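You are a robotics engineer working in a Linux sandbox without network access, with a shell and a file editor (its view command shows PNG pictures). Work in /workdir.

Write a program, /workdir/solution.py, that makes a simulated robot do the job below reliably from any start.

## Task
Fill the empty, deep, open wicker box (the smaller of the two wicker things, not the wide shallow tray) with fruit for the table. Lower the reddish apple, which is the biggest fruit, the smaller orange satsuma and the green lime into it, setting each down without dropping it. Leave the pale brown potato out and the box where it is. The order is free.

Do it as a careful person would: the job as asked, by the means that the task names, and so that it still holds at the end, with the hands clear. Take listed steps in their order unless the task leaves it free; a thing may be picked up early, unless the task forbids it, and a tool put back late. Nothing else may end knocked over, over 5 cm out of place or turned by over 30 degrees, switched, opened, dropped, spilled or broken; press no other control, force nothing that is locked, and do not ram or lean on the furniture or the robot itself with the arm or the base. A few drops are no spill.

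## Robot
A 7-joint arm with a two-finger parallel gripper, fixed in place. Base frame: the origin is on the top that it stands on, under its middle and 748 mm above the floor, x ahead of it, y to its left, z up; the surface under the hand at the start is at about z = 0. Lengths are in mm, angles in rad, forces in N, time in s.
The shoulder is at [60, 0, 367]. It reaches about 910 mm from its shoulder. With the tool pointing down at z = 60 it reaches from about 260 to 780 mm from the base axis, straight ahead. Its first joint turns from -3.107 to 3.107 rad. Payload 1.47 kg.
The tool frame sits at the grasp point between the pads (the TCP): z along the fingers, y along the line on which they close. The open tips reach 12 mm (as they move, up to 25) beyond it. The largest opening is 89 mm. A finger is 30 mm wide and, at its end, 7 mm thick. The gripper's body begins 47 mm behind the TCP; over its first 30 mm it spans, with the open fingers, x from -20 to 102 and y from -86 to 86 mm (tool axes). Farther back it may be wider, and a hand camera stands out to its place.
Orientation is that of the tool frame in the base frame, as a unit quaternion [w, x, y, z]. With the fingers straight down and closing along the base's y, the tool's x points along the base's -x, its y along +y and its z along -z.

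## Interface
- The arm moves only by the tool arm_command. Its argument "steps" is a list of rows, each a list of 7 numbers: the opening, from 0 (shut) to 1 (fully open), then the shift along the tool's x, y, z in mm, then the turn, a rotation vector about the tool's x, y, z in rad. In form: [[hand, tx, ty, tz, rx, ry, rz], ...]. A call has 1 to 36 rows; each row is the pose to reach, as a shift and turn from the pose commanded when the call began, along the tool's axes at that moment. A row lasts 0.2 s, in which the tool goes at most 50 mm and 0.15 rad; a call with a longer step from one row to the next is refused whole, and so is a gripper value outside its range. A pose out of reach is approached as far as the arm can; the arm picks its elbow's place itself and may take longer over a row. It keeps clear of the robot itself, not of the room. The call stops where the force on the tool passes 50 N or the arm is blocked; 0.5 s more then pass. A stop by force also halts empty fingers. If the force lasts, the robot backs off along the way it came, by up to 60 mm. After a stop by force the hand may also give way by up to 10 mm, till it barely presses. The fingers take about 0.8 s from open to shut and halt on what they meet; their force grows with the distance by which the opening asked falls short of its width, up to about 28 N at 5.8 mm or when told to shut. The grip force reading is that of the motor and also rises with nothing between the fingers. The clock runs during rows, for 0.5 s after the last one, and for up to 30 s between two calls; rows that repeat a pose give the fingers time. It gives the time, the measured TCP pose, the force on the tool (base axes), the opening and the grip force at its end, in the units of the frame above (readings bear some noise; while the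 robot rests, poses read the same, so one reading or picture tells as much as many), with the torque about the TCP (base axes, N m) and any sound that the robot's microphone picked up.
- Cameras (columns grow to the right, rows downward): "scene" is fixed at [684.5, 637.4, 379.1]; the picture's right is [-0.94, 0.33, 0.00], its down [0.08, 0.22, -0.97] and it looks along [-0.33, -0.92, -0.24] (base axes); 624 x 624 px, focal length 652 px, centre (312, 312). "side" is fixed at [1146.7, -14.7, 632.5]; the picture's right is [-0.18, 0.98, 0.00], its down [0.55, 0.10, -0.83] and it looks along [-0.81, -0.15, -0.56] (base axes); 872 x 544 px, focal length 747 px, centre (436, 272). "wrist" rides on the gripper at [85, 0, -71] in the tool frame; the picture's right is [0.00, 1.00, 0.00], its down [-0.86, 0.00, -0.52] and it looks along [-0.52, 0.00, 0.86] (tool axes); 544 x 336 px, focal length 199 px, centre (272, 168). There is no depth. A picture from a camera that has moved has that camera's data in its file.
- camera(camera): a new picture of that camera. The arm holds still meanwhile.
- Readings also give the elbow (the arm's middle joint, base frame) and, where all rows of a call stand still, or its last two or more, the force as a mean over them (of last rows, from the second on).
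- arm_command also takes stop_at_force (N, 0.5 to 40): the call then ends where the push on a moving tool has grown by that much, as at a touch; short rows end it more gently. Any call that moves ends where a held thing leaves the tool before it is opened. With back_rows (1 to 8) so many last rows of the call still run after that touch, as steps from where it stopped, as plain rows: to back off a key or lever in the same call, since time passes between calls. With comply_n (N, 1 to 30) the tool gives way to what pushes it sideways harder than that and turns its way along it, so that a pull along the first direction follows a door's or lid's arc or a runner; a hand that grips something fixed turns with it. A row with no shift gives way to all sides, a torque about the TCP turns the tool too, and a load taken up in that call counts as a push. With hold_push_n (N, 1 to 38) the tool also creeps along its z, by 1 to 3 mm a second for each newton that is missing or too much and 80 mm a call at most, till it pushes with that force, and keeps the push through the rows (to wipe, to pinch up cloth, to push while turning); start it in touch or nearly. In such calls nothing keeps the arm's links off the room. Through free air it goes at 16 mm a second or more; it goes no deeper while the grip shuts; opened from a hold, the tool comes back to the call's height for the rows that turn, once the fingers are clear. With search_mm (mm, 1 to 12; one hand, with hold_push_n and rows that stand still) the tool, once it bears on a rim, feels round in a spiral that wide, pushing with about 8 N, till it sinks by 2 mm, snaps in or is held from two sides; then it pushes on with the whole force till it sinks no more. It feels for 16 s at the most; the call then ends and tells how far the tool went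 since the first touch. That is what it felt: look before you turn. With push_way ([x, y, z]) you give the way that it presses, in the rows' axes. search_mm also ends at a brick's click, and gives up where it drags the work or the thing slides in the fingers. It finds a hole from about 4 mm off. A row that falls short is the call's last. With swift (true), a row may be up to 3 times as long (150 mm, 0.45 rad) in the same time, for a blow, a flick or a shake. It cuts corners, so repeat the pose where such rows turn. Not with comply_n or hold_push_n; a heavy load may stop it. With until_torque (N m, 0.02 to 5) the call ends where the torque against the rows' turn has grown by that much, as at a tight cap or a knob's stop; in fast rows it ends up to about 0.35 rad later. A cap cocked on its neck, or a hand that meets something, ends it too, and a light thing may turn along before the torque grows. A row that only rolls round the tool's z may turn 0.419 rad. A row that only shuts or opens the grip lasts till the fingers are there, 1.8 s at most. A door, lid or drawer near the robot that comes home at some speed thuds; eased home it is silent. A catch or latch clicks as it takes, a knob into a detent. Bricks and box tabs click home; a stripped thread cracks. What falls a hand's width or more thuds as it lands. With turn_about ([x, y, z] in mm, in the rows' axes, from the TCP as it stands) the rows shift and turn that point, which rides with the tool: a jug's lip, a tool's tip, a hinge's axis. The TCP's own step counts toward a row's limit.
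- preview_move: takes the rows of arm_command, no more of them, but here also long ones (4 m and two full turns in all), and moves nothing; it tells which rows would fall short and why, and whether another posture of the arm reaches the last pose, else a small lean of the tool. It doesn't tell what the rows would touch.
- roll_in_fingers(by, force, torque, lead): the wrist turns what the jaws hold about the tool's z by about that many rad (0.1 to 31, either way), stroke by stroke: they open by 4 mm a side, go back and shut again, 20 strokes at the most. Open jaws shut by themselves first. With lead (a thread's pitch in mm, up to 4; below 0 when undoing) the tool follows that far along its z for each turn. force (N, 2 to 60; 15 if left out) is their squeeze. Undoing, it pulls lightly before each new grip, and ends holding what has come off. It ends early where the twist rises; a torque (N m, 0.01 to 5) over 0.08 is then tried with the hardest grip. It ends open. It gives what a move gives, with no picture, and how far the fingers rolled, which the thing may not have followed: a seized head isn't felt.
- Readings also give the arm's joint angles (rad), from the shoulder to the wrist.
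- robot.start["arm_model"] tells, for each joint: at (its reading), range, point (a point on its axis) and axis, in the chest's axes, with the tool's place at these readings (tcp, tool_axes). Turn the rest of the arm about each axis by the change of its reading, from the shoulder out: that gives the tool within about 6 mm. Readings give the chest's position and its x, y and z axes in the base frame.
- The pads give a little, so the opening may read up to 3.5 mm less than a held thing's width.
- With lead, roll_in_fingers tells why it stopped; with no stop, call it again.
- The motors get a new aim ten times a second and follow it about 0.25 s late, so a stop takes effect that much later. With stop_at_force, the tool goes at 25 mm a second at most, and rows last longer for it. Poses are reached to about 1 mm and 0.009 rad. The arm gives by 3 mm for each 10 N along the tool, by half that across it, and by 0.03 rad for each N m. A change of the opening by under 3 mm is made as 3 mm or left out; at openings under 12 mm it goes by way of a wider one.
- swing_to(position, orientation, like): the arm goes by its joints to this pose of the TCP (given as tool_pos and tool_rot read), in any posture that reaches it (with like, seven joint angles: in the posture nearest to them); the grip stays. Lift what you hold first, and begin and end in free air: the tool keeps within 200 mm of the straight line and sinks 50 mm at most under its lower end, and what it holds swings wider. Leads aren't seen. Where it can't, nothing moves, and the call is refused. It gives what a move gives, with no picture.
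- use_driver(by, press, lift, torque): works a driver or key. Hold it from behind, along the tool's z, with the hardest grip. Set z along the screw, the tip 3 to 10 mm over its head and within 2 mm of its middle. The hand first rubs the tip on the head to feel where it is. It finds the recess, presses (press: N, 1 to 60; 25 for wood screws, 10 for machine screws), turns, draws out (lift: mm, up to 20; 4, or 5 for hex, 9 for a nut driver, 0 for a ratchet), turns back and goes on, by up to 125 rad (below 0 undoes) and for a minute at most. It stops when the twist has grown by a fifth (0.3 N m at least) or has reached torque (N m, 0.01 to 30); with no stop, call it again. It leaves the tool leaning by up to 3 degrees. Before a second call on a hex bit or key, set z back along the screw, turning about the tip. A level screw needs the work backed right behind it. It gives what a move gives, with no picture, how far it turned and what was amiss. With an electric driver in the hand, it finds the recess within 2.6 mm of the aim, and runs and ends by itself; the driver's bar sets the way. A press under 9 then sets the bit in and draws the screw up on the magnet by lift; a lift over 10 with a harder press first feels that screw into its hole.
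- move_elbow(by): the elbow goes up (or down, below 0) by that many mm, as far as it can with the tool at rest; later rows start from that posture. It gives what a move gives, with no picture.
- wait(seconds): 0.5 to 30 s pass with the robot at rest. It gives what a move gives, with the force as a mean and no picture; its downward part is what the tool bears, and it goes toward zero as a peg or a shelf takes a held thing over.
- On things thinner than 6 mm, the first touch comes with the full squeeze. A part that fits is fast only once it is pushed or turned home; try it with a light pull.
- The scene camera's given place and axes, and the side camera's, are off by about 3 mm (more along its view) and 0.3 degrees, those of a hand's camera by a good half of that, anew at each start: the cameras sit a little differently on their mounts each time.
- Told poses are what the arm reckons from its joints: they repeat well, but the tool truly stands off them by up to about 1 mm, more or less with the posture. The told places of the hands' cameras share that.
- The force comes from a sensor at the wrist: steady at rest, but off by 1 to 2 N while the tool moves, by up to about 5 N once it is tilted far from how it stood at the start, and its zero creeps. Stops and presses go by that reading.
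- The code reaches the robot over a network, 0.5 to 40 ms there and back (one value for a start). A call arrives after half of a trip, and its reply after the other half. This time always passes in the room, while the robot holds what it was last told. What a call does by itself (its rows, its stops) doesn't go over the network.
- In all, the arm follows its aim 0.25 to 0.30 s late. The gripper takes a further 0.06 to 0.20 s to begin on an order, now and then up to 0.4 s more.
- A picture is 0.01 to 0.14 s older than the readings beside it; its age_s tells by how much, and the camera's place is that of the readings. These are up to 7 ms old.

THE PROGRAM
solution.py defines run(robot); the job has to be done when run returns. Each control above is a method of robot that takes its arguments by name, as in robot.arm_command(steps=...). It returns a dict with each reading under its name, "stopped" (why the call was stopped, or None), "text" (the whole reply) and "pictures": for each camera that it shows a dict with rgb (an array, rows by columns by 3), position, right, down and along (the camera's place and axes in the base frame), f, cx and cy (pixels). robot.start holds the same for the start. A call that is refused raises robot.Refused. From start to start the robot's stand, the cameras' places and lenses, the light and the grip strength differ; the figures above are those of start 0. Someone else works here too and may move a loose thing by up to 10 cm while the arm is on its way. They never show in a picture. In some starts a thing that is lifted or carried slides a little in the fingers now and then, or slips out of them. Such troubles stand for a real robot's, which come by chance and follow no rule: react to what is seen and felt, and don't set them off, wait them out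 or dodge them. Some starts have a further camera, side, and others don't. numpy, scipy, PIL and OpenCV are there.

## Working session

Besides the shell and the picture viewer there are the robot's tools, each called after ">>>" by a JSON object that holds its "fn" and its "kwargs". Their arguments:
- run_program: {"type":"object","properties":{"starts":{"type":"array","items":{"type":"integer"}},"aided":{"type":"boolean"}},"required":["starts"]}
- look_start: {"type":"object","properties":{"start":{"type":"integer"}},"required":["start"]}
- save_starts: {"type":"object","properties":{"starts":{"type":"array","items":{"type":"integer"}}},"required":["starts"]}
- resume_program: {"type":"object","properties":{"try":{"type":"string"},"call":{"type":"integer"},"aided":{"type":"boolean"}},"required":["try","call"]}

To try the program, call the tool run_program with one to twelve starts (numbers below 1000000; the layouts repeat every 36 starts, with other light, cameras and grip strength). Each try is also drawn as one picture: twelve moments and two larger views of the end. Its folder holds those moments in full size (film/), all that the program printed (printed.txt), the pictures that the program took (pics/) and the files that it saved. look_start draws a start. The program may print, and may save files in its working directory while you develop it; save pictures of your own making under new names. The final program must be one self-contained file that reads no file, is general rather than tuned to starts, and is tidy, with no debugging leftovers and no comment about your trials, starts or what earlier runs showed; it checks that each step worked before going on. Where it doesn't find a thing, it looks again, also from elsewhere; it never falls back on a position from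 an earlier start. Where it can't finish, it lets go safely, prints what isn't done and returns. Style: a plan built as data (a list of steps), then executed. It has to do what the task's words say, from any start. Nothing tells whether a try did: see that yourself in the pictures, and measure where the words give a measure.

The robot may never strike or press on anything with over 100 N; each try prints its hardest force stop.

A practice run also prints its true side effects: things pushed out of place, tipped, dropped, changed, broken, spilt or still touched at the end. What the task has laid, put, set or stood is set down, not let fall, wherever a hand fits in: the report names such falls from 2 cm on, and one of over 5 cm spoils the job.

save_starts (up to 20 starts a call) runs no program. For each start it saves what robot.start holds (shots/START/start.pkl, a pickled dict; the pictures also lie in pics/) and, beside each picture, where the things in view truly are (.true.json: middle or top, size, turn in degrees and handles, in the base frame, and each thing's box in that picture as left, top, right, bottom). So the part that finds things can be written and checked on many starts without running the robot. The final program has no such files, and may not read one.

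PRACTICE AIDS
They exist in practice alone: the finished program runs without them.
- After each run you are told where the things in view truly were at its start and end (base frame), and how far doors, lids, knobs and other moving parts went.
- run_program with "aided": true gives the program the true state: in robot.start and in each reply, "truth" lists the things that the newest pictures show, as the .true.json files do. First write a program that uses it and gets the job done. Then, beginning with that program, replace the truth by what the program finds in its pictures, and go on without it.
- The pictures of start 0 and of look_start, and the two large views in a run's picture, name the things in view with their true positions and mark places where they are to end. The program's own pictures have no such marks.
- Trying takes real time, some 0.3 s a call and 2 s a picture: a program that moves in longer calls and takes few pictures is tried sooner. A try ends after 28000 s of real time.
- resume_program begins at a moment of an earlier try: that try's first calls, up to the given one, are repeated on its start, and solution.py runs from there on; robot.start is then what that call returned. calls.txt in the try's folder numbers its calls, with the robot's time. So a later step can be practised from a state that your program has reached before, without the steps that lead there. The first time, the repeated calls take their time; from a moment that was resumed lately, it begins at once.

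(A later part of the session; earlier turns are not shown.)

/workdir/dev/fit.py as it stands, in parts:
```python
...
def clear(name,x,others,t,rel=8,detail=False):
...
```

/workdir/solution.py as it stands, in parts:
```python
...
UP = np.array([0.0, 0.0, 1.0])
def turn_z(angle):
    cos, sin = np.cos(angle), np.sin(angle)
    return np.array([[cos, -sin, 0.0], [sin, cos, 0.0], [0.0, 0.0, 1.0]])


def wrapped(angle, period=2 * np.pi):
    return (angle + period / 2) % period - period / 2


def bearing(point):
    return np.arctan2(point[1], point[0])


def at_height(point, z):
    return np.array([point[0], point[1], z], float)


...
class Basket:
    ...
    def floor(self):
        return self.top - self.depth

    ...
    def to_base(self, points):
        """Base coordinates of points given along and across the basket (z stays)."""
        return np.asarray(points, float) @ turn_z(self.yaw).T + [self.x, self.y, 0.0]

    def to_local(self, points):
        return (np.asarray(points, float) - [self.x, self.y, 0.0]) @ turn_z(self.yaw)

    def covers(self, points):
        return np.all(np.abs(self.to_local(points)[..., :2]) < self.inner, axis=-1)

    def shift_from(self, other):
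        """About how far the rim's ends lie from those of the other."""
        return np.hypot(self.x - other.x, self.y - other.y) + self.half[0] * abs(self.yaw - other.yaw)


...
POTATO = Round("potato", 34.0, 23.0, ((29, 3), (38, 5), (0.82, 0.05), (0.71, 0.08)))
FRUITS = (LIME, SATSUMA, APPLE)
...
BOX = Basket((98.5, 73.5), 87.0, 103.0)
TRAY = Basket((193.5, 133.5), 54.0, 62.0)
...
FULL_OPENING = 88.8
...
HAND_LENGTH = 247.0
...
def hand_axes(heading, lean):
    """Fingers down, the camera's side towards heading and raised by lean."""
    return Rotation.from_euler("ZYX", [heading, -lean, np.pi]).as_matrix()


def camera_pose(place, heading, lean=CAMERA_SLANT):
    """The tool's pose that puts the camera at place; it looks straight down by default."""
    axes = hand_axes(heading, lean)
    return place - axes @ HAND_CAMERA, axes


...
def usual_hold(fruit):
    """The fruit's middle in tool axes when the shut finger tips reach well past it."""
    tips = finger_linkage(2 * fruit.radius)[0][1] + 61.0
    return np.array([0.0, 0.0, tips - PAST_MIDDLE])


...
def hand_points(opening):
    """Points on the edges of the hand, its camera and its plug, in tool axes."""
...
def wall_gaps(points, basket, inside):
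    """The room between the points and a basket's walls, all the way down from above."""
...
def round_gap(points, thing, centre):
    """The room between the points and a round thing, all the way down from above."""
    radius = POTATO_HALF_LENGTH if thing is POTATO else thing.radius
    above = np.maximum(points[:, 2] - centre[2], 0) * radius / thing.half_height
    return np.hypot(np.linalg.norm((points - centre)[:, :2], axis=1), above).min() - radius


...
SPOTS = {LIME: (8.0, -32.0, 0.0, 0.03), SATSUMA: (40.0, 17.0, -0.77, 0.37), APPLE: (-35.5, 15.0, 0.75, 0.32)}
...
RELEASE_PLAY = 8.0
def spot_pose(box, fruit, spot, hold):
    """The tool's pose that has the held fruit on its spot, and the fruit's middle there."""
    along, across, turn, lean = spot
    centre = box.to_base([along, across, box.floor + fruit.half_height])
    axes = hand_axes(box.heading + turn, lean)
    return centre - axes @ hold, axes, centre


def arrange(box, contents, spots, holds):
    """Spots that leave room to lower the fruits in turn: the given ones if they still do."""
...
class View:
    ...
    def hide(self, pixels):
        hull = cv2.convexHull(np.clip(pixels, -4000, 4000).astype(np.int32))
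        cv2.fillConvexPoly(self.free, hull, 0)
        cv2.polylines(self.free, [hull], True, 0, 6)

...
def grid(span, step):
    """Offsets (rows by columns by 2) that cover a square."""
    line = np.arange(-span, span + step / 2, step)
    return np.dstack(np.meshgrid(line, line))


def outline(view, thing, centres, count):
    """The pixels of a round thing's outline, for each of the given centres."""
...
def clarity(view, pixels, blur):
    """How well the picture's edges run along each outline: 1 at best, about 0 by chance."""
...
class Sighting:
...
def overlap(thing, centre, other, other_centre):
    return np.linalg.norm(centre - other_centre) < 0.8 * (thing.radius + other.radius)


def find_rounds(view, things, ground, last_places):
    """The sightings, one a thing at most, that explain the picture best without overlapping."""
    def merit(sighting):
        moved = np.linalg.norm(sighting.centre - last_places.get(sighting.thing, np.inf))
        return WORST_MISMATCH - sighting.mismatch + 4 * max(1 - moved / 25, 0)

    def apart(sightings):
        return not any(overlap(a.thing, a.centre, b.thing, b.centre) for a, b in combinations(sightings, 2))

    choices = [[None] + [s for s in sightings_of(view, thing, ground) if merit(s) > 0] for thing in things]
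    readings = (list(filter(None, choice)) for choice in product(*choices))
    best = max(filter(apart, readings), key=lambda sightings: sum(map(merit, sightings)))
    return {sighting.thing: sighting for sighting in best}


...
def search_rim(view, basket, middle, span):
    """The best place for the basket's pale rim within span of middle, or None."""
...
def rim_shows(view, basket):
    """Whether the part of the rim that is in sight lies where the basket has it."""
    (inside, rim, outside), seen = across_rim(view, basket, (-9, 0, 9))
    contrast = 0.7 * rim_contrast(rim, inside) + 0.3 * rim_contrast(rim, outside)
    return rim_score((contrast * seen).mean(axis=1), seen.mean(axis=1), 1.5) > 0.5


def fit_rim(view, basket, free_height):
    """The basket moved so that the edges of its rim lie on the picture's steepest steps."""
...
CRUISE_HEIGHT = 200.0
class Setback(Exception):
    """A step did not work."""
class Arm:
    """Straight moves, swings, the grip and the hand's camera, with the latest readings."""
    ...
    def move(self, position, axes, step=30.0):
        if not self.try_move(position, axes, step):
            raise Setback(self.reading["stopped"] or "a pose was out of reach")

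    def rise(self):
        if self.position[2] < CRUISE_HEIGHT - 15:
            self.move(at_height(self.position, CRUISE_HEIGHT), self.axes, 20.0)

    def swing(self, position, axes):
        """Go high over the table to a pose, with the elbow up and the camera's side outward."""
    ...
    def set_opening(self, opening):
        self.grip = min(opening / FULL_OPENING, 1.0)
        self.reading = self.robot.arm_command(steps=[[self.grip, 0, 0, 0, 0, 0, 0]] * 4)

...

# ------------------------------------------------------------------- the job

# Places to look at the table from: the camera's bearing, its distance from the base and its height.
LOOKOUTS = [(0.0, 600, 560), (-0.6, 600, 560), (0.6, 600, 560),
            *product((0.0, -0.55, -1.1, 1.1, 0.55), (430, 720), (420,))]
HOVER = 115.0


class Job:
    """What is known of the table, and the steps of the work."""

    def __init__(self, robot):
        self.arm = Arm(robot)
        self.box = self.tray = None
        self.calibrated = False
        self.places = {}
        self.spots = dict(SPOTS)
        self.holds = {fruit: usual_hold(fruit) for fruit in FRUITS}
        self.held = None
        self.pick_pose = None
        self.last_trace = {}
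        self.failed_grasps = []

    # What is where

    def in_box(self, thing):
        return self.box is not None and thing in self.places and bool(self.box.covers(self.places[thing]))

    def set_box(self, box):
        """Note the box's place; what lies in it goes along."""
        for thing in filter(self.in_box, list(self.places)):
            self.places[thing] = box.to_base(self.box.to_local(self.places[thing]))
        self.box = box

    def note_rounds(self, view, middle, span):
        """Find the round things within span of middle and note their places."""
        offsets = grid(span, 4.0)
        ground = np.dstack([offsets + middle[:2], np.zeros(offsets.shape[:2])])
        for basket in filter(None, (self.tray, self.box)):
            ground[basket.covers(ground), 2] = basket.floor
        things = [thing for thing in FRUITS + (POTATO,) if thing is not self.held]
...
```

```bash
cd /workdir; python - <<'E'
s=open('solution.py').read()
a=s.index('# ------------------------------------------------------------------- the job')
s=s[:a]+'''# ------------------------------------------------------------------- the job

# Places to look at the table from: the camera's bearing off the middle of the work,
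# its distance from the base and its height.
LOOKOUTS = [*product((0.0, -0.55, 0.55, 1.1, -1.1), (600,), (560,)),
            *product((-0.8, -0.3, 0.3, 0.8), (430, 720), (470,))]
HOVER = 115.0


class Job:
    """What is known of the table, and the steps of the work."""

    def __init__(self, robot):
        self.arm = Arm(robot)
        self.start_bearing = bearing(self.arm.position)
        self.box = self.tray = None
        self.calibrated = False
        self.places = {}
        self.last_trace = {}
        self.spots = dict(SPOTS)
        self.holds = {fruit: usual_hold(fruit) for fruit in FRUITS}
        self.held = None
        self.pick_pose = None
        self.failed_grasps = []
        self.settled = set()

    # What is where

    def in_box(self, thing):
        return thing in self.places and self.box is not None and bool(self.box.covers(self.places[thing]))

    def is_done(self, fruit):
        return fruit in self.settled and self.in_box(fruit)

    def set_box(self, box):
        """Note the box's place; what lies in it goes along."""
        for thing in filter(self.in_box, list(self.places)):
            self.places[thing] = box.to_base(self.box.to_local(self.places[thing]))
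        self.box = box

    def note_rounds(self, view, middle, span):
        """Find the round things within span of middle and note their places."""
        offsets = grid(span, 4.0)
        ground = np.dstack([offsets + middle[:2], np.zeros(offsets.shape[:2])])
        for basket in filter(None, (self.tray, self.box)):
            ground[basket.covers(ground), 2] = basket.floor
        things = [thing for thing in FRUITS + (POTATO,) if thing is not self.held]
        found = find_rounds(view, things, ground, self.places)
        for thing, centre in found.items():
            self.places = {other: place for other, place in self.places.items()
                           if not overlap(thing, centre, other, place)}
            self.places[thing] = self.last_trace[thing] = centre
        return found

    def lookouts(self):
        middle = bearing(self.box.middle) if self.box else self.start_bearing
        return [(middle + aside, distance, height) for aside, distance, height in LOOKOUTS]

    def look_from(self, outward, distance, height):
        """A picture of the table from a lookout, and the place in its middle."""
        self.go_to(*camera_pose(turn_z(outward) @ [distance, 0, height], outward, 0.32))
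        return self.look(), turn_z(outward) @ [distance - 0.15 * height, 0, 0]

    def survey(self):
        """Look over the table till the box shows, and note what else is in view."""
        for lookout in self.lookouts():
            view, middle = self.look_from(*lookout)
            box = search_rim(view, BOX, middle, 450)
            if box:
                self.set_box(box)
                self.tray = search_rim(view, TRAY, box.middle, 200) or self.tray
            self.note_rounds(view, middle, 460)
            if box:
                return
        raise Setback("the box was not found")

    def look_into_box(self, turn=0.0):
        """Measure the box from straight above, and note what lies in and around it."""
        for _ in range(4):
            expected, heading = self.box, self.box.heading + turn
            self.go_to(*camera_pose(expected.middle + turn_z(heading) @ [-45, 0, 250], heading))
            view = self.look()
            box = search_rim(view, expected, expected.middle, 130)
            if box is None:
                self.survey()
                continue
            self.set_box(fit_rim(view, box, free_height=True))
            if self.box.shift_from(expected) < 30:
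                self.tray = search_rim(view, TRAY, box.middle, 200) or self.tray
                self.note_rounds(view, box.middle, 260)
                return view
        raise Setback("the box could not be measured")

    def rearrange(self, fruit):
        """Make sure that this fruit and those after it have room in the box."""
        contents = {thing: place for thing, place in self.places.items() if self.in_box(thing) and thing is not fruit}
        coming = {later: self.spots[later] for later in FRUITS[FRUITS.index(fruit):] if later not in contents}
        self.spots.update(arrange(self.box, contents, coming, self.holds))

    # The hand and what it holds

    def has_grip(self, fruit):
        return 2 * fruit.half_height - 16 < self.arm.opening < 2 * fruit.radius + 6

    def check_hold(self):
        """Raise a setback if the held fruit has left the fingers."""
        if self.arm.reading["stopped"]:
            self.arm.set_opening(0.0)
        if not self.has_grip(self.held):
            fruit, self.held = self.held, None
            self.last_trace[fruit] = self.arm.position
            raise Setback(f"the {fruit.name} slipped out of the fingers")

    def carry(self, position, axes, step=25.0):
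        arrived = self.arm.try_move(position, axes, step)
        reason = self.arm.reading["stopped"] or "a pose was out of reach"
        self.check_hold()
        if not arrived:
            raise Setback(reason)

    def go_to(self, position, axes):
        """Go to a pose high over the table, rising first."""
        if self.held is None:
            self.arm.swing(position, axes)
            return
        if self.arm.is_low():
            self.carry(at_height(self.arm.position, CRUISE_HEIGHT), self.arm.axes)
        self.carry(position, axes)

    def look(self):
        """A picture; where a fruit is held, note how far it has slid down and leave it out."""
        view = self.arm.look()
        if self.held:
            holds = self.holds[self.held] - np.arange(-5.0, 20.0)[:, None] * (UP @ self.arm.axes)
            outlines = outline(view, self.held, holds @ self.arm.axes.T + self.arm.position, 64)
            best = np.argmax(clarity(view, outlines, 2.0))
            self.holds[self.held] = holds[best]
            view.hide(outlines[best])
        return view

    def choose_grasp(self, fruit):
        """The hand's axes and opening that suit the place and the arm best, and the room they leave."""
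        centre, (_, _, spot_turn, spot_lean) = self.places[fruit], self.spots[fruit]
        hands = {opening: hand_points(opening) for opening in (FULL_OPENING, 2 * fruit.radius + 10)}

        def rate(heading, lean, opening):
            axes = hand_axes(heading, lean)
            position = centre - axes @ usual_hold(fruit)
            points = hands[opening] @ axes.T + position
            gaps = [round_gap(points, thing, place) for thing, place in self.places.items() if thing is not fruit]
            for basket in filter(None, (self.tray, self.box)):
                gaps += wall_gaps(points, basket, basket.covers(centre))
            wrist = np.linalg.norm((position - HAND_LENGTH * axes[:, 2])[:2])
            failures = sum(np.linalg.norm(place - centre) < 15 and abs(wrapped(failed - heading)) < 0.5
                           for place, failed in self.failed_grasps)
            cost = (max(15 - min(gaps), 0) ** 2 + 0.3 * max(360 - wrist, wrist - 700, 0) + 200 * failures
                    + 2 * abs(wrapped(heading - self.box.heading - spot_turn)) + 30 * abs(lean - spot_lean)
                    + 0.5 * (FULL_OPENING - opening))
            return cost, axes, opening, min(gaps)

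        grasps = product(bearing(centre) + np.linspace(-1.8, 1.8, 37), (spot_lean, -0.2, 0.0, 0.2, 0.37), hands)
        return min((rate(*grasp) for grasp in grasps), key=lambda rating: rating[0])[1:]

    def reach_around(self, fruit, axes, opening):
        """Hover, look, go down around the fruit and look again; False unless it lies between the fingers."""
        expected, to_tool = self.places[fruit], -axes @ usual_hold(fruit)
        self.arm.swing(at_height(expected + to_tool, CRUISE_HEIGHT), axes)
        self.arm.set_opening(opening)
        self.arm.move(expected + to_tool + HOVER * UP, axes)
        centre = self.note_rounds(self.look(), expected, 220).get(fruit)
        if centre is None and not self.in_box(fruit):
            self.places.pop(fruit, None)
        if centre is None or np.linalg.norm(centre - expected) > 15:
            return False
        self.arm.move(centre + to_tool + (HOVER - 20) * UP, axes)
        if not self.arm.try_move(centre + to_tool, axes, 5.0, stop_at_force=4):
            self.failed_grasps.append((centre, bearing(axes[:, 0])))
            return False
        seen = self.note_rounds(self.look(), centre, 40).get(fruit)
        return seen is not None and np.linalg.norm(seen - centre) < 6

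    def hover_over_spot(self, fruit):
        """Bring the held fruit over its spot; False unless the box shows where it was measured."""
        self.rearrange(fruit)
        position, axes, _ = spot_pose(self.box, fruit, self.spots[fruit], self.holds[fruit])
        self.go_to(position + (HOVER + 10) * UP, axes)
        view = self.look()
        box = fit_rim(view, self.box, free_height=False)
        if not rim_shows(view, box) or box.shift_from(self.box) > 7:
            return False
        self.set_box(box)
        return True

    def touch_down(self, fruit, force):
        """Lower the held fruit till it touches; False unless that is at the height of the box's floor."""
        position, axes, _ = spot_pose(self.box, fruit, self.spots[fruit], self.holds[fruit])
        self.carry(position + (self.box.depth + 12) * UP, axes, 15.0)
        self.arm.try_move(position - 20 * UP, axes, 4.0, stop_at_force=force)
        touched, height = bool(self.arm.reading["stopped"]), self.arm.position[2] - position[2]
        self.check_hold()
        return touched and height < 14

    def release(self):
        """Open just enough to free the fruit, and rise straight out."""
        self.arm.set_opening(self.arm.opening + RELEASE_PLAY)
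        self.last_trace[self.held] = self.arm.position
        self.held = None
        self.arm.rise()

    # The steps of the plan

    def find_box(self):
        if self.box is None:
            self.survey()
        else:
            self.look_into_box()

    def calibrate_camera(self):
        """Learn how the camera sits on its mount from three looks at the box, turned far apart."""
        def misfit(guess, looks):
            error, middle = guess[:3], guess[3:]
            return np.concatenate([seen + error @ axes - middle for axes, seen in looks]
                                  + [0.25 * error, [0.4 * (middle[2] - BOX.top)]])

        for _ in range(3):
            if self.calibrated:
                return
            looks = [(self.look_into_box(turn).axes, self.box.middle) for turn in (1.0, 0.0, -1.0)]
            fit = least_squares(misfit, np.append(np.zeros(3), self.box.middle), args=(looks,))
            print("DBG cal", fit.x.round(1), np.abs(fit.fun).max().round(1))
            if np.abs(fit.fun).max() < 2.5:
                self.arm.mount_error, (x, y, top) = fit.x[:3], fit.x[3:]
                self.set_box(replace(self.box, x=x, y=y, top=top))
                self.calibrated = True

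    def find(self, fruit):
        """Look for a fruit whose place is not known: near its last trace first, then all over."""
        lookouts = self.lookouts()
        if fruit in self.last_trace:
            trace = self.last_trace[fruit]
            lookouts.insert(0, (bearing(trace), np.clip(np.hypot(*trace[:2]) + 40, 430, 720), 470))
        for lookout in lookouts:
            if fruit not in self.places:
                self.note_rounds(*self.look_from(*lookout), 460)
        for turn in (1.0, 0.0, -1.0):
            if fruit not in self.places:
                self.look_into_box(turn)
        if fruit not in self.places:
            raise Setback(f"the {fruit.name} was not found")

    def pick_up(self, fruit):
        """Grip and lift the fruit. One that fell into the box stays if the hand has no room there."""
        self.settled.discard(fruit)
        self.holds[fruit] = usual_hold(fruit)
        self.rearrange(fruit)
        for attempt in range(6):
            self.find(fruit)
            axes, opening, room = self.choose_grasp(fruit)
            if self.in_box(fruit) and (room < 0 or attempt > 1):
                print(f"{fruit.name}: it fell into the box and stays where it lies")
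                self.settled.add(fruit)
                return
            if self.reach_around(fruit, axes, opening):
                break
            print(f"{fruit.name}: not between the fingers, looking again")
        else:
            raise Setback(f"the fingers did not get around the {fruit.name}")
        self.pick_pose = self.arm.position, self.arm.axes
        self.arm.set_opening(0.0)
        if not self.has_grip(fruit):
            self.arm.set_opening(opening)
            raise Setback(f"the fingers did not close on the {fruit.name}")
        self.held = fruit
        self.holds[fruit] = self.arm.axes.T @ (self.places.pop(fruit) - self.arm.position) * [1, 0, 1]
        self.carry(at_height(self.arm.position, CRUISE_HEIGHT), self.arm.axes)

    def lower_into_box(self, fruit):
        """Set the fruit down on the box's floor, a little more firmly at each attempt."""
        for force in (3, 4, 6, 8):
            if not self.hover_over_spot(fruit):
                print(f"{fruit.name}: the box is not where it was, looking again")
            elif not self.touch_down(fruit, force):
                print(f"{fruit.name}: no touch at the height of the floor, looking again")
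            else:
                self.release()
                self.settled.add(fruit)
                return
            self.look_into_box()
        raise Setback(f"the {fruit.name} did not reach the floor of the box")

    def confirm(self, fruit):
        for turn in (0.0, 1.0, -1.0):
            if fruit not in self.places:
                self.look_into_box(turn)
        if not self.in_box(fruit):
            raise Setback(f"the {fruit.name} does not show in the box")

    def let_go(self):
        """Put a fruit that is still held back where it was taken, and get the hand clear."""
        if self.held:
            position, axes = self.pick_pose
            self.go_to(at_height(position, CRUISE_HEIGHT), axes)
            self.carry(position + HOVER * UP, axes)
            self.arm.try_move(position - 20 * UP, axes, 4.0, stop_at_force=4)
            self.release()
        self.arm.rise()
        self.arm.set_opening(FULL_OPENING)


# ------------------------------------------------------------------ the plan

TRIES = 5


@dataclass(frozen=True)
class Step:
    """A method of Job, and the fruit that it is about, if any."""
    action: str
    fruit: Round = None


def build_plan(fruits):
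    plan = [Step("find_box"), Step("calibrate_camera")]
    for fruit in fruits:
        plan += [Step(action, fruit) for action in ("find", "pick_up", "lower_into_box", "confirm")]
    return plan


def plan_after(setbacks):
    """Let go, then begin anew with the fruits that have tries left."""
    if setbacks[None] > TRIES:
        return []
    fruits = [fruit for fruit in FRUITS if setbacks[fruit] < TRIES and setbacks[None] < TRIES]
    return [Step("let_go")] + (build_plan(fruits) if fruits else [])


def run(robot):
    job, setbacks = Job(robot), Counter()
    plan = build_plan(FRUITS)
    while plan:
        step = plan.pop(0)
        action = getattr(job, step.action)
        try:
            if step.fruit is None:
                action()
            elif not job.is_done(step.fruit):
                action(step.fruit)
        except (Setback, robot.Refused) as setback:
            print(f"{step.action}: {setback}")
            setbacks[step.fruit] += 1
            plan = plan_after(setbacks)
    missing = [fruit.name for fruit in FRUITS if not job.in_box(fruit)]
    print("Not done, not in the box: " + ", ".join(missing) if missing else "Done: all three fruits are in the box.")
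'''
s=s.replace('''    def rise(self):
        if self.position[2] < CRUISE_HEIGHT - 15:
''','''    def is_low(self):
        return self.position[2] < CRUISE_HEIGHT - 15

    def rise(self):
        if self.is_low():
''')
s=s.replace("    return {sighting.thing: sighting for sighting in best}","    return {sighting.thing: sighting.centre for sighting in best}")
s=s.replace('"""The sightings, one a thing at most, that explain the picture best without overlapping."""','"""The places of the things in view: the sightings that match best together, without overlap."""')
open('solution.py','w').write(s)
E
cp solution.py dev/main.py
cat > dev/harness.py <<'E'


# ---- fault injection (practice only)
_run = run
def run(robot):
    import json
    T = {}
    def note(r):
        for t in r.get('truth', []): T[t['name']] = t
        return r
    note(robot.start)
    key = round(float(robot.start['tool_pos'][0]))
    faults = list(CASES.get(key, []))
    print('CASE', key, faults)
    def truth(n): return np.round(T[n]['centre']).astype(int).tolist(), T[n]['tilt']
    cam = robot.camera
    class R:
        Refused = robot.Refused; start = robot.start
        def camera(self, **k): return note(robot.camera(**k))
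        def arm_command(self, **k): return robot.arm_command(**k)
        def swing_to(self, **k): return robot.swing_to(**k)
    jobs = []
    init = Job.__init__
    def init2(self, r): init(self, r); jobs.append(self)
    Job.__init__ = init2
    def take(kind, name):
        for f in faults:
            if f[0] == kind and f[1] == name:
                faults.remove(f); return f
    tm = Arm.try_move
    def try_move(self, position, axes, step=30.0, **guard):
        job = jobs[0]
        if job.held:
            d = position - self.position
            phase = 'down' if guard else 'lift' if d[2] > 100 and np.hypot(*d[:2]) < 5 else 'carry' if np.hypot(*d[:2]) > 150 else None
            f = take(phase, job.held.name)
            if f:
                rv = Rotation.from_matrix(self.axes.T @ axes).as_rotvec()
                tm(self, self.position + f[2] * d, self.axes @ Rotation.from_rotvec(rv * f[2]).as_matrix(), 25.0)
                print('DROP', f, self.position.round())
                self.set_opening(self.opening + 7); self.grip = 0.0
                self.reading = dict(self.reading, stopped='the held thing left the tool', opening=40.0)
                return False
        return tm(self, position, axes, step, **guard)
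    Arm.try_move = try_move
    cg = Job.choose_grasp
    def choose_grasp(self, fruit):
        f = take('shift', fruit.name)
        if f: self.places[fruit] = self.places[fruit] + [f[2], f[3], 0]
        out = cg(self, fruit)
        print('GRASP', fruit.name, self.places[fruit].round(), truth(fruit.name), 'head %.0f lean %.2f open %.0f room %.1f' % (np.degrees(bearing(out[0][:, 0])), np.arcsin(out[0][2, 0]), out[1], out[2]))
        return out
    Job.choose_grasp = choose_grasp
    hv = Job.hover_over_spot
    def hover(self, fruit):
        f = take('box', fruit.name)
        if f:
            x, y, _ = self.box.to_base([f[2], f[3], 0]); self.set_box(replace(self.box, x=x, y=y, yaw=self.box.yaw + f[4]))
        ok = hv(self, fruit)
        if np.abs(np.subtract(self.spots[fruit], SPOTS[fruit])).max() > 3: print('SPOT', fruit.name, [round(float(v), 2) for v in self.spots[fruit]])
        return ok
    Job.hover_over_spot = hover
    td = Job.touch_down
    def touch(self, fruit, force):
        f = take('blind', fruit.name)
        if f:
            x, y, _ = self.box.to_base([f[2], f[3], 0]); self.set_box(replace(self.box, x=x, y=y))
        return td(self, fruit, force)
    Job.touch_down = touch
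    _run(R())
E
cat > dev/mk.py <<'E'
import sys,pickle
cases=eval(sys.argv[1])
C={round(float(pickle.load(open(f'/workdir/shots/{n}/start.pkl','rb'))['tool_pos'][0])):v for n,v in cases.items()}
assert len(C)==len(cases)
open('/workdir/solution.py','w').write(open('/workdir/dev/main.py').read()+open('/workdir/dev/harness.py').read()+f'CASES = {C!r}\n')
E
python dev/mk.py "{0:[('lift','lime',.3),('lift','apple',.9),('shift','satsuma',70,-60)], 1:[('carry','lime',.3),('carry','satsuma',.3),('carry','apple',.2)], 2:[('carry','lime',.65),('box','satsuma',0,60,0)], 3:[('down','lime',.1),('down','satsuma',.3),('down','apple',.4)], 4:[('carry','satsuma',.9),('box','lime',50,0,0),('box','apple',-30,40,.3)], 64:[('blind','lime',0,-25),('blind','apple',-20,0),('shift','lime',-60,60)]}"
```

```text
(no output)
```

>>> {"fn": "run_program", "kwargs": {"starts": [0,1,2,3,4,64], "aided": true}}

```text
start 0: the program ran to its end; ended at 427 s after 240 calls; force stops 0; side effects: apple on the floor; apple was dropped, not set down; picture: runs/011_start0/film.png
truly, at the start (base frame, mm): apple middle [566.0, 71.0, 31.0], turned -135.0 degrees; napkin basket middle [693.0, -226.0, 56.0], turned -133.0 degrees; satsuma middle [426.0, 0.0, 22.0], turned -135.0 degrees; lime middle [367.0, -156.0, 22.0], turned -135.0 degrees
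truly, at the end (base frame, mm): apple middle [-880.0, -273.0, -717.0], turned 15.0 degrees; napkin basket middle [693.0, -226.0, 56.0], turned -133.0 degrees; satsuma middle [678.0, -267.0, 38.0], turned -136.0 degrees; lime middle [662.0, -207.0, 38.0], turned -127.0 degrees; woven tray middle [623.0, -262.0, 31.0], turned -135.0 degrees; coaster middle [552.0, -354.0, 52.0], turned -128.0 degrees; coaster middle [551.0, -355.0, 44.0], turned -134.0 degrees; coaster middle [551.0, -354.0, 36.0], turned -134.0 degrees; coaster middle [554.0, -351.0, 28.0], turned -132.0 degrees; coaster middle [553.0, -352.0, 20.0], turned -133.0 degrees; coaster middle [553.0, -353.0, 12.0], turned -130.0 degrees; pepper pot middle [905.0, -368.0, 39.0], turned -135.0 degrees; salt pot middle [955.0, -318.0, 39.0], turned -135.0 degrees
CASE 449 [('lift', 'lime', 0.3), ('lift', 'apple', 0.9), ('shift', 'satsuma', 70, -60)]
DBG cal [-9.000e-01  4.000e-01 -5.000e-01  6.911e+02 -2.263e+02  1.028e+02] 0.6
GRASP lime [ 368. -156.   22.] ([367, -156, 22], 0) head -46 lean 0.03 open 89 room 59.6
DROP ('lift', 'lime', 0.3) [ 366. -155.   81.]
pick_up: the lime slipped out of the fingers
GRASP lime [ 368. -143.   22.] ([369, -144, 22], 0) head -44 lean 0.03 open 89 room 51.1
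GRASP satsuma [496. -62.  22.] ([426, 0, 22], 6) head -87 lean 0.37 open 89 room 50.8
satsuma: not between the fingers, looking again
GRASP satsuma [429.  -3.  23.] ([426, 0, 22], 6) head -86 lean 0.37 open 89 room 51.4
GRASP apple [571.  69.  31.] ([566, 71, 31], 0) head 1 lean 0.32 open 89 room 88.0
DROP ('lift', 'apple', 0.9) [565.  69. 182.]
pick_up: the apple slipped out of the fingers
find: the apple was not found
find: the apple was not found
find: the apple was not found
find: the apple was not found
Not done, not in the box: apple

start 1: the program ran to its end; ended at 240 s after 135 calls; force stops 0; side effects: none; picture: runs/011_start1/film.png
truly, at the start (base frame, mm): apple middle [495.0, 0.0, 31.0], turned -135.0 degrees; napkin basket middle [622.0, -297.0, 56.0], turned -133.0 degrees; satsuma middle [355.0, -71.0, 22.0], turned -135.0 degrees; lime middle [296.0, -226.0, 22.0], turned -135.0 degrees; woven tray middle [552.0, -332.0, 31.0], turned -135.0 degrees
truly, at the end (base frame, mm): apple middle [657.0, -282.0, 47.0], turned 117.0 degrees; napkin basket middle [623.0, -297.0, 56.0], turned -133.0 degrees; satsuma middle [613.0, -336.0, 37.0], turned -110.0 degrees; lime middle [596.0, -283.0, 37.0], turned -42.0 degrees; woven tray middle [552.0, -333.0, 31.0], turned -135.0 degrees; coaster middle [481.0, -425.0, 52.0], turned -128.0 degrees; coaster middle [480.0, -426.0, 44.0], turned -134.0 degrees; coaster middle [480.0, -425.0, 36.0], turned -134.0 degrees; coaster middle [483.0, -422.0, 28.0], turned -132.0 degrees; coaster middle [482.0, -423.0, 20.0], turned -133.0 degrees; coaster middle [482.0, -423.0, 12.0], turned -130.0 degrees; pepper pot middle [834.0, -438.0, 39.0], turned -135.0 degrees; salt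 pot middle [884.0, -389.0, 39.0], turned -135.0 degrees
CASE 459 [('carry', 'lime', 0.3), ('carry', 'satsuma', 0.3), ('carry', 'apple', 0.2)]
DBG cal [  -1.    -2.6    1.6  621.5 -297.5  103.6] 0.8
GRASP lime [ 293. -228.   22.] ([296, -226, 22], 0) head -44 lean 0.03 open 89 room 44.7
DROP ('carry', 'lime', 0.3) [ 387. -242.  190.]
lower_into_box: the lime slipped out of the fingers
GRASP lime [ 256. -133.   22.] ([255, -134, 21], 65) head -39 lean -0.20 open 89 room 34.2
lime: not between the fingers, looking again
GRASP lime [ 262. -137.   22.] ([255, -134, 21], 65) head -39 lean -0.20 open 89 room 29.5
lime: not between the fingers, looking again
GRASP lime [ 257. -133.   22.] ([255, -134, 21], 65) head -39 lean -0.20 open 89 room 32.3
lime: not between the fingers, looking again
GRASP lime [ 257. -133.   22.] ([255, -134, 21], 65) head -39 lean -0.20 open 89 room 32.6
GRASP satsuma [356. -73.  22.] ([355, -71, 22], 6) head -92 lean 0.36 open 89 room 59.4
DROP ('carry', 'satsuma', 0.3) [ 433. -149.  192.]
lower_into_box: the satsuma slipped out of the fingers
GRASP satsuma [ 389. -116.   22.] ([387, -115, 21], 173) head -85 lean 0.36 open 89 room 67.4
SPOT satsuma [35.54, 18.15, -0.73, 0.36]
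GRASP apple [498.   1.  30.] ([495, 0, 31], 0) head 0 lean 0.32 open 89 room 94.4
DROP ('carry', 'apple', 0.2) [527. -58. 194.]
lower_into_box: the apple slipped out of the fingers
GRASP apple [ 193. -441.   30.] ([193, -440, 31], 140) head 2 lean 0.32 open 89 room 84.2
Done: all three fruits are in the box.

start 2: the program ran to its end; ended at 426 s after 273 calls; force stops 0; side effects: lime was dropped, not set down; picture: runs/011_start2/film.png
truly, at the start (base frame, mm): apple middle [530.0, 35.0, 31.0], turned -135.0 degrees; napkin basket middle [658.0, -262.0, 56.0], turned -133.0 degrees; satsuma middle [391.0, -36.0, 22.0], turned -135.0 degrees; lime middle [332.0, -191.0, 22.0], turned -135.0 degrees
truly, at the end (base frame, mm): apple middle [693.0, -246.0, 47.0], turned -133.0 degrees; napkin basket middle [658.0, -261.0, 56.0], turned -133.0 degrees; satsuma middle [643.0, -303.0, 38.0], turned -135.0 degrees; lime middle [531.0, -214.0, 30.0], turned -129.0 degrees; woven tray middle [587.0, -297.0, 31.0], turned -135.0 degrees; coaster middle [516.0, -389.0, 52.0], turned -128.0 degrees; coaster middle [515.0, -390.0, 44.0], turned -133.0 degrees; coaster middle [515.0, -390.0, 36.0], turned -134.0 degrees; coaster middle [518.0, -387.0, 28.0], turned -132.0 degrees; coaster middle [517.0, -388.0, 20.0], turned -133.0 degrees; coaster middle [517.0, -388.0, 12.0], turned -130.0 degrees; pepper pot middle [870.0, -403.0, 39.0], turned -135.0 degrees; salt pot middle [919.0, -353.0, 39.0], turned -135.0 degrees
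 ([531, -214, 30], 0) head -45 lean 0.03 open 89 room 3.6
lime: not between the fingers, looking again
GRASP lime [ 534. -215.   30.] ([531, -214, 30], 0) head -45 lean 0.20 open 62 room 5.0
lime: not between the fingers, looking again
GRASP lime [ 533. -215.   30.] ([531, -214, 30], 0) head -45 lean 0.03 open 89 room 3.6
lime: not between the fingers, looking again
GRASP lime [ 533. -216.   30.] ([531, -214, 30], 0) head -45 lean 0.20 open 62 room 4.9
lime: not between the fingers, looking again
pick_up: the fingers did not get around the lime
GRASP lime [ 533. -214.   30.] ([531, -214, 30], 0) head -45 lean 0.03 open 89 room 3.8
lime: not between the fingers, looking again
GRASP lime [ 534. -216.   30.] ([531, -214, 30], 0) head -45 lean 0.20 open 62 room 4.9
lime: not between the fingers, looking again
GRASP lime [ 533. -215.   30.] ([531, -214, 30], 0) head -45 lean 0.03 open 89 room 3.8
lime: not between the fingers, looking again
GRASP lime [ 534. -216.   30.] ([531, -214, 30], 0) head -45 lean 0.20 open 62 room 4.7
lime: not between the fingers, looking again
GRASP lime [ 533. -215.   30.] ([531, -214, 30], 0) head -45 lean 0.03 open 89 room 3.8
lime: not between the fingers, looking again
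GRASP lime [ 534. -216.   30.] ([531, -214, 30], 0) head -45 lean 0.20 open 62 room 5.2
lime: not between the fingers, looking again
pick_up: the fingers did not get around the lime
GRASP lime [ 533. -214.   30.] ([531, -214, 30], 0) head -45 lean 0.03 open 89 room 4.0
lime: not between the fingers, looking again
GRASP lime [ 534. -216.   30.] ([531, -214, 30], 0) head -45 lean 0.20 open 62 room 5.3
lime: not between the fingers, looking again
GRASP lime [ 533. -215.   30.] ([531, -214, 30], 0) head -45 lean 0.03 open 89 room 4.0
lime: not between the fingers, looking again
GRASP lime [ 534. -215.   30.] ([531, -214, 30], 0) head -45 lean 0.20 open 62 room 4.9
lime: not between the fingers, looking again
GRASP lime [ 533. -215.   30.] ([531, -214, 30], 0) head -45 lean 0.03 open 89 room 4.0
lime: not between the fingers, looking again
GRASP lime [ 534. -215.   30.] ([531, -214, 30], 0) head -45 lean 0.20 open 62 room 5.2
lime: not between the fingers, looking again
pick_up: the fingers did not get around the lime
GRASP satsuma [396. -39.  22.] ([391, -36, 22], 6) head -86 lean 0.37 open 89 room 51.3
satsuma: the box is not where it was, looking again
GRASP apple [538.  35.  30.] ([530, 35, 31], 0) head -2 lean 0.32 open 89 room 93.3
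Not done, not in the box: lime

start 3: the program ran to its end; ended at 172 s after 102 calls; force stops 0; side effects: none; picture: runs/011_start3/film.png
truly, at the start (base frame, mm): apple middle [566.0, 71.0, 31.0], turned -135.0 degrees; napkin basket middle [693.0, -226.0, 56.0], turned -133.0 degrees; satsuma middle [426.0, 0.0, 22.0], turned -135.0 degrees; lime middle [367.0, -156.0, 22.0], turned -135.0 degrees; woven tray middle [622.0, -262.0, 31.0], turned -135.0 degrees; potato middle [205.0, -177.0, 24.0], turned -135.0 degrees; coaster middle [552.0, -354.0, 52.0], turned -128.0 degrees; coaster middle [551.0, -355.0, 44.0], turned -133.0 degrees; coaster middle [551.0, -354.0, 36.0], turned -134.0 degrees; coaster middle [554.0, -351.0, 28.0], turned -132.0 degrees; coaster middle [553.0, -352.0, 20.0], turned -133.0 degrees; coaster middle [553.0, -352.0, 12.0], turned -130.0 degrees
truly, at the end (base frame, mm): apple middle [728.0, -212.0, 47.0], turned -136.0 degrees; napkin basket middle [692.0, -225.0, 56.0], turned -133.0 degrees; satsuma middle [675.0, -271.0, 43.0], turned -164.0 degrees; lime middle [658.0, -205.0, 38.0], turned -137.0 degrees; woven tray middle [622.0, -262.0, 31.0], turned -135.0 degrees; coaster middle [552.0, -354.0, 52.0], turned -128.0 degrees; coaster middle [551.0, -355.0, 44.0], turned -133.0 degrees; coaster middle [551.0, -354.0, 36.0], turned -134.0 degrees; coaster middle [554.0, -351.0, 28.0], turned -132.0 degrees; coaster middle [553.0, -352.0, 20.0], turned -133.0 degrees; coaster middle [553.0, -352.0, 12.0], turned -130.0 degrees; pepper pot middle [905.0, -368.0, 39.0], turned -135.0 degrees; salt pot middle [955.0, -318.0, 39.0], turned -135.0 degrees
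CASE 460 [('down', 'lime', 0.1), ('down', 'satsuma', 0.3), ('down', 'apple', 0.4)]
DBG cal [-2.100e+00  8.000e-01 -4.000e-01  6.916e+02 -2.260e+02  1.028e+02] 0.5
GRASP lime [ 368. -157.   22.] ([367, -156, 22], 0) head -40 lean 0.03 open 89 room 44.3
DROP ('down', 'lime', 0.1) [ 663. -208.  135.]
lower_into_box: the lime slipped out of the fingers
GRASP lime [ 668. -194.   38.] ([668, -194, 38], 0) head -45 lean 0.00 open 62 room 2.2
GRASP satsuma [426.  -5.  23.] ([426, 0, 22], 6) head -87 lean 0.37 open 89 room 140.9
DROP ('down', 'satsuma', 0.3) [ 676. -262.  111.]
lower_into_box: the satsuma slipped out of the fingers
GRASP satsuma [ 682. -253.   39.] ([680, -252, 43], 73) head -83 lean 0.20 open 66 room 4.7
GRASP apple [572.  68.  30.] ([566, 71, 31], 0) head 1 lean 0.32 open 89 room 86.1
DROP ('down', 'apple', 0.4) [ 726. -208.  102.]
lower_into_box: the apple slipped out of the fingers
let_go: stopped in row 3: the held thing left the tool; the commanded pose is now the measured one
GRASP apple [ 729. -213.   48.] ([728, -212, 47], 0) head -5 lean 0.32 open 82 room -0.9
apple: it fell into the box and stays where it lies
Done: all three fruits are in the box.

start 4: the program ran to its end; ended at 167 s after 92 calls; force stops 0; side effects: none; picture: runs/011_start4/film.png
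truly, at the start (base frame, mm): apple middle [495.0, 0.0, 31.0], turned -135.0 degrees; napkin basket middle [622.0, -297.0, 56.0], turned -133.0 degrees; satsuma middle [355.0, -71.0, 22.0], turned -135.0 degrees; lime middle [296.0, -226.0, 22.0], turned -135.0 degrees; coaster middle [481.0, -424.0, 52.0], turned -128.0 degrees; coaster middle [480.0, -425.0, 44.0], turned -133.0 degrees; coaster middle [480.0, -425.0, 36.0], turned -134.0 degrees; coaster middle [483.0, -422.0, 28.0], turned -132.0 degrees; coaster middle [482.0, -423.0, 20.0], turned -133.0 degrees; coaster middle [482.0, -423.0, 12.0], turned -130.0 degrees; woven tray middle [552.0, -332.0, 31.0], turned -135.0 degrees; potato middle [134.0, -247.0, 24.0], turned -135.0 degrees
truly, at the end (base frame, mm): apple middle [495.0, 0.0, 31.0], turned -135.0 degrees; napkin basket middle [622.0, -297.0, 56.0], turned -133.0 degrees; satsuma middle [606.0, -334.0, 37.0], turned 138.0 degrees; lime middle [590.0, -275.0, 38.0], turned -138.0 degrees; woven tray middle [552.0, -332.0, 31.0], turned -135.0 degrees; coaster middle [481.0, -424.0, 52.0], turned -128.0 degrees; coaster middle [480.0, -425.0, 44.0], turned -133.0 degrees; coaster middle [480.0, -425.0, 36.0], turned -134.0 degrees; coaster middle [483.0, -422.0, 28.0], turned -132.0 degrees; coaster middle [482.0, -423.0, 20.0], turned -133.0 degrees; coaster middle [482.0, -423.0, 12.0], turned -130.0 degrees; pepper pot middle [834.0, -438.0, 39.0], turned -135.0 degrees; salt pot middle [884.0, -389.0, 39.0], turned -135.0 degrees
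CASE 341 [('carry', 'satsuma', 0.9), ('box', 'lime', 50, 0, 0), ('box', 'apple', -30, 40, 0.3)]
DBG cal [   1.5    1.2    3.   621.9 -298.4  104.2] 0.8
GRASP lime [ 298. -227.   22.] ([296, -226, 22], 0) head -43 lean 0.03 open 89 room 44.5
lime: the box is not where it was, looking again
GRASP satsuma [356. -75.  22.] ([355, -71, 22], 6) head -92 lean 0.37 open 89 room 141.4
DROP ('carry', 'satsuma', 0.9) [ 583. -309.  176.]
lower_into_box: the satsuma slipped out of the fingers
GRASP satsuma [ 608. -329.   40.] ([608, -327, 38], 6) head -86 lean 0.20 open 66 room 3.4
GRASP apple [ 848. -431.   30.] ([495, 0, 31], 0) head -21 lean 0.37 open 89 room 64.8
pick_up: a pose was out of reach
GRASP apple [ 848. -431.   30.] ([495, 0, 31], 0) head -21 lean 0.37 open 89 room 62.6
pick_up: a pose was out of reach
GRASP apple [ 848. -431.   30.] ([495, 0, 31], 0) head -21 lean 0.37 open 89 room 65.4
pick_up: a pose was out of reach
GRASP apple [ 848. -431.   30.] ([495, 0, 31], 0) head -21 lean 0.37 open 89 room 64.6
pick_up: a pose was out of reach
GRASP apple [ 848. -431.   30.] ([495, 0, 31], 0) head -21 lean 0.37 open 89 room 62.2
pick_up: a pose was out of reach
Not done, not in the box: apple

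start 64: the program ran to its end; ended at 149 s after 85 calls; force stops 0; side effects: none; picture: runs/011_start64/film.png
truly, at the start (base frame, mm): apple middle [200.0, 350.0, 31.0], turned 0.0 degrees; napkin basket middle [320.0, 650.0, 56.0], turned 2.0 degrees; satsuma middle [349.0, 302.0, 22.0], turned 0.0 degrees; lime middle [501.0, 370.0, 22.0], turned 0.0 degrees
truly, at the end (base frame, mm): apple middle [282.0, 665.0, 47.0], turned -1.0 degrees; napkin basket middle [320.0, 650.0, 56.0], turned 2.0 degrees; satsuma middle [359.0, 667.0, 38.0], turned 1.0 degrees; lime middle [330.0, 617.0, 38.0], turned -2.0 degrees; woven tray middle [395.0, 625.0, 31.0], turned 0.0 degrees; coaster middle [510.0, 640.0, 52.0], turned 7.0 degrees; coaster middle [512.0, 640.0, 44.0], turned 2.0 degrees; coaster middle [511.0, 640.0, 36.0], turned 1.0 degrees; coaster middle [507.0, 640.0, 28.0], turned 3.0 degrees; coaster middle [508.0, 640.0, 20.0], turned 2.0 degrees; coaster middle [509.0, 640.0, 12.0], turned 5.0 degrees; pepper pot middle [270.0, 900.0, 39.0], turned 0.0 degrees; salt pot middle [200.0, 900.0, 39.0], turned 0.0 degrees
CASE -38 [('blind', 'lime', 0, -25), ('blind', 'apple', -20, 0), ('shift', 'lime', -60, 60)]
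DBG cal [ -1.4  -2.    0.7 321.1 649.6 103.3] 0.5
GRASP lime [441. 431.  22.] ([501, 370, 22], 0) head 90 lean 0.03 open 89 room 37.7
lime: not between the fingers, looking again
GRASP lime [500. 373.  22.] ([501, 370, 22], 0) head 94 lean 0.03 open 89 room 42.9
lime: no touch at the height of the floor, looking again
GRASP satsuma [352. 305.  22.] ([349, 302, 22], 6) head 47 lean 0.37 open 89 room 55.9
GRASP apple [197. 354.  30.] ([200, 350, 31], 0) head 135 lean 0.32 open 89 room 90.6
apple: no touch at the height of the floor, looking again
Done: all three fruits are in the box.
```

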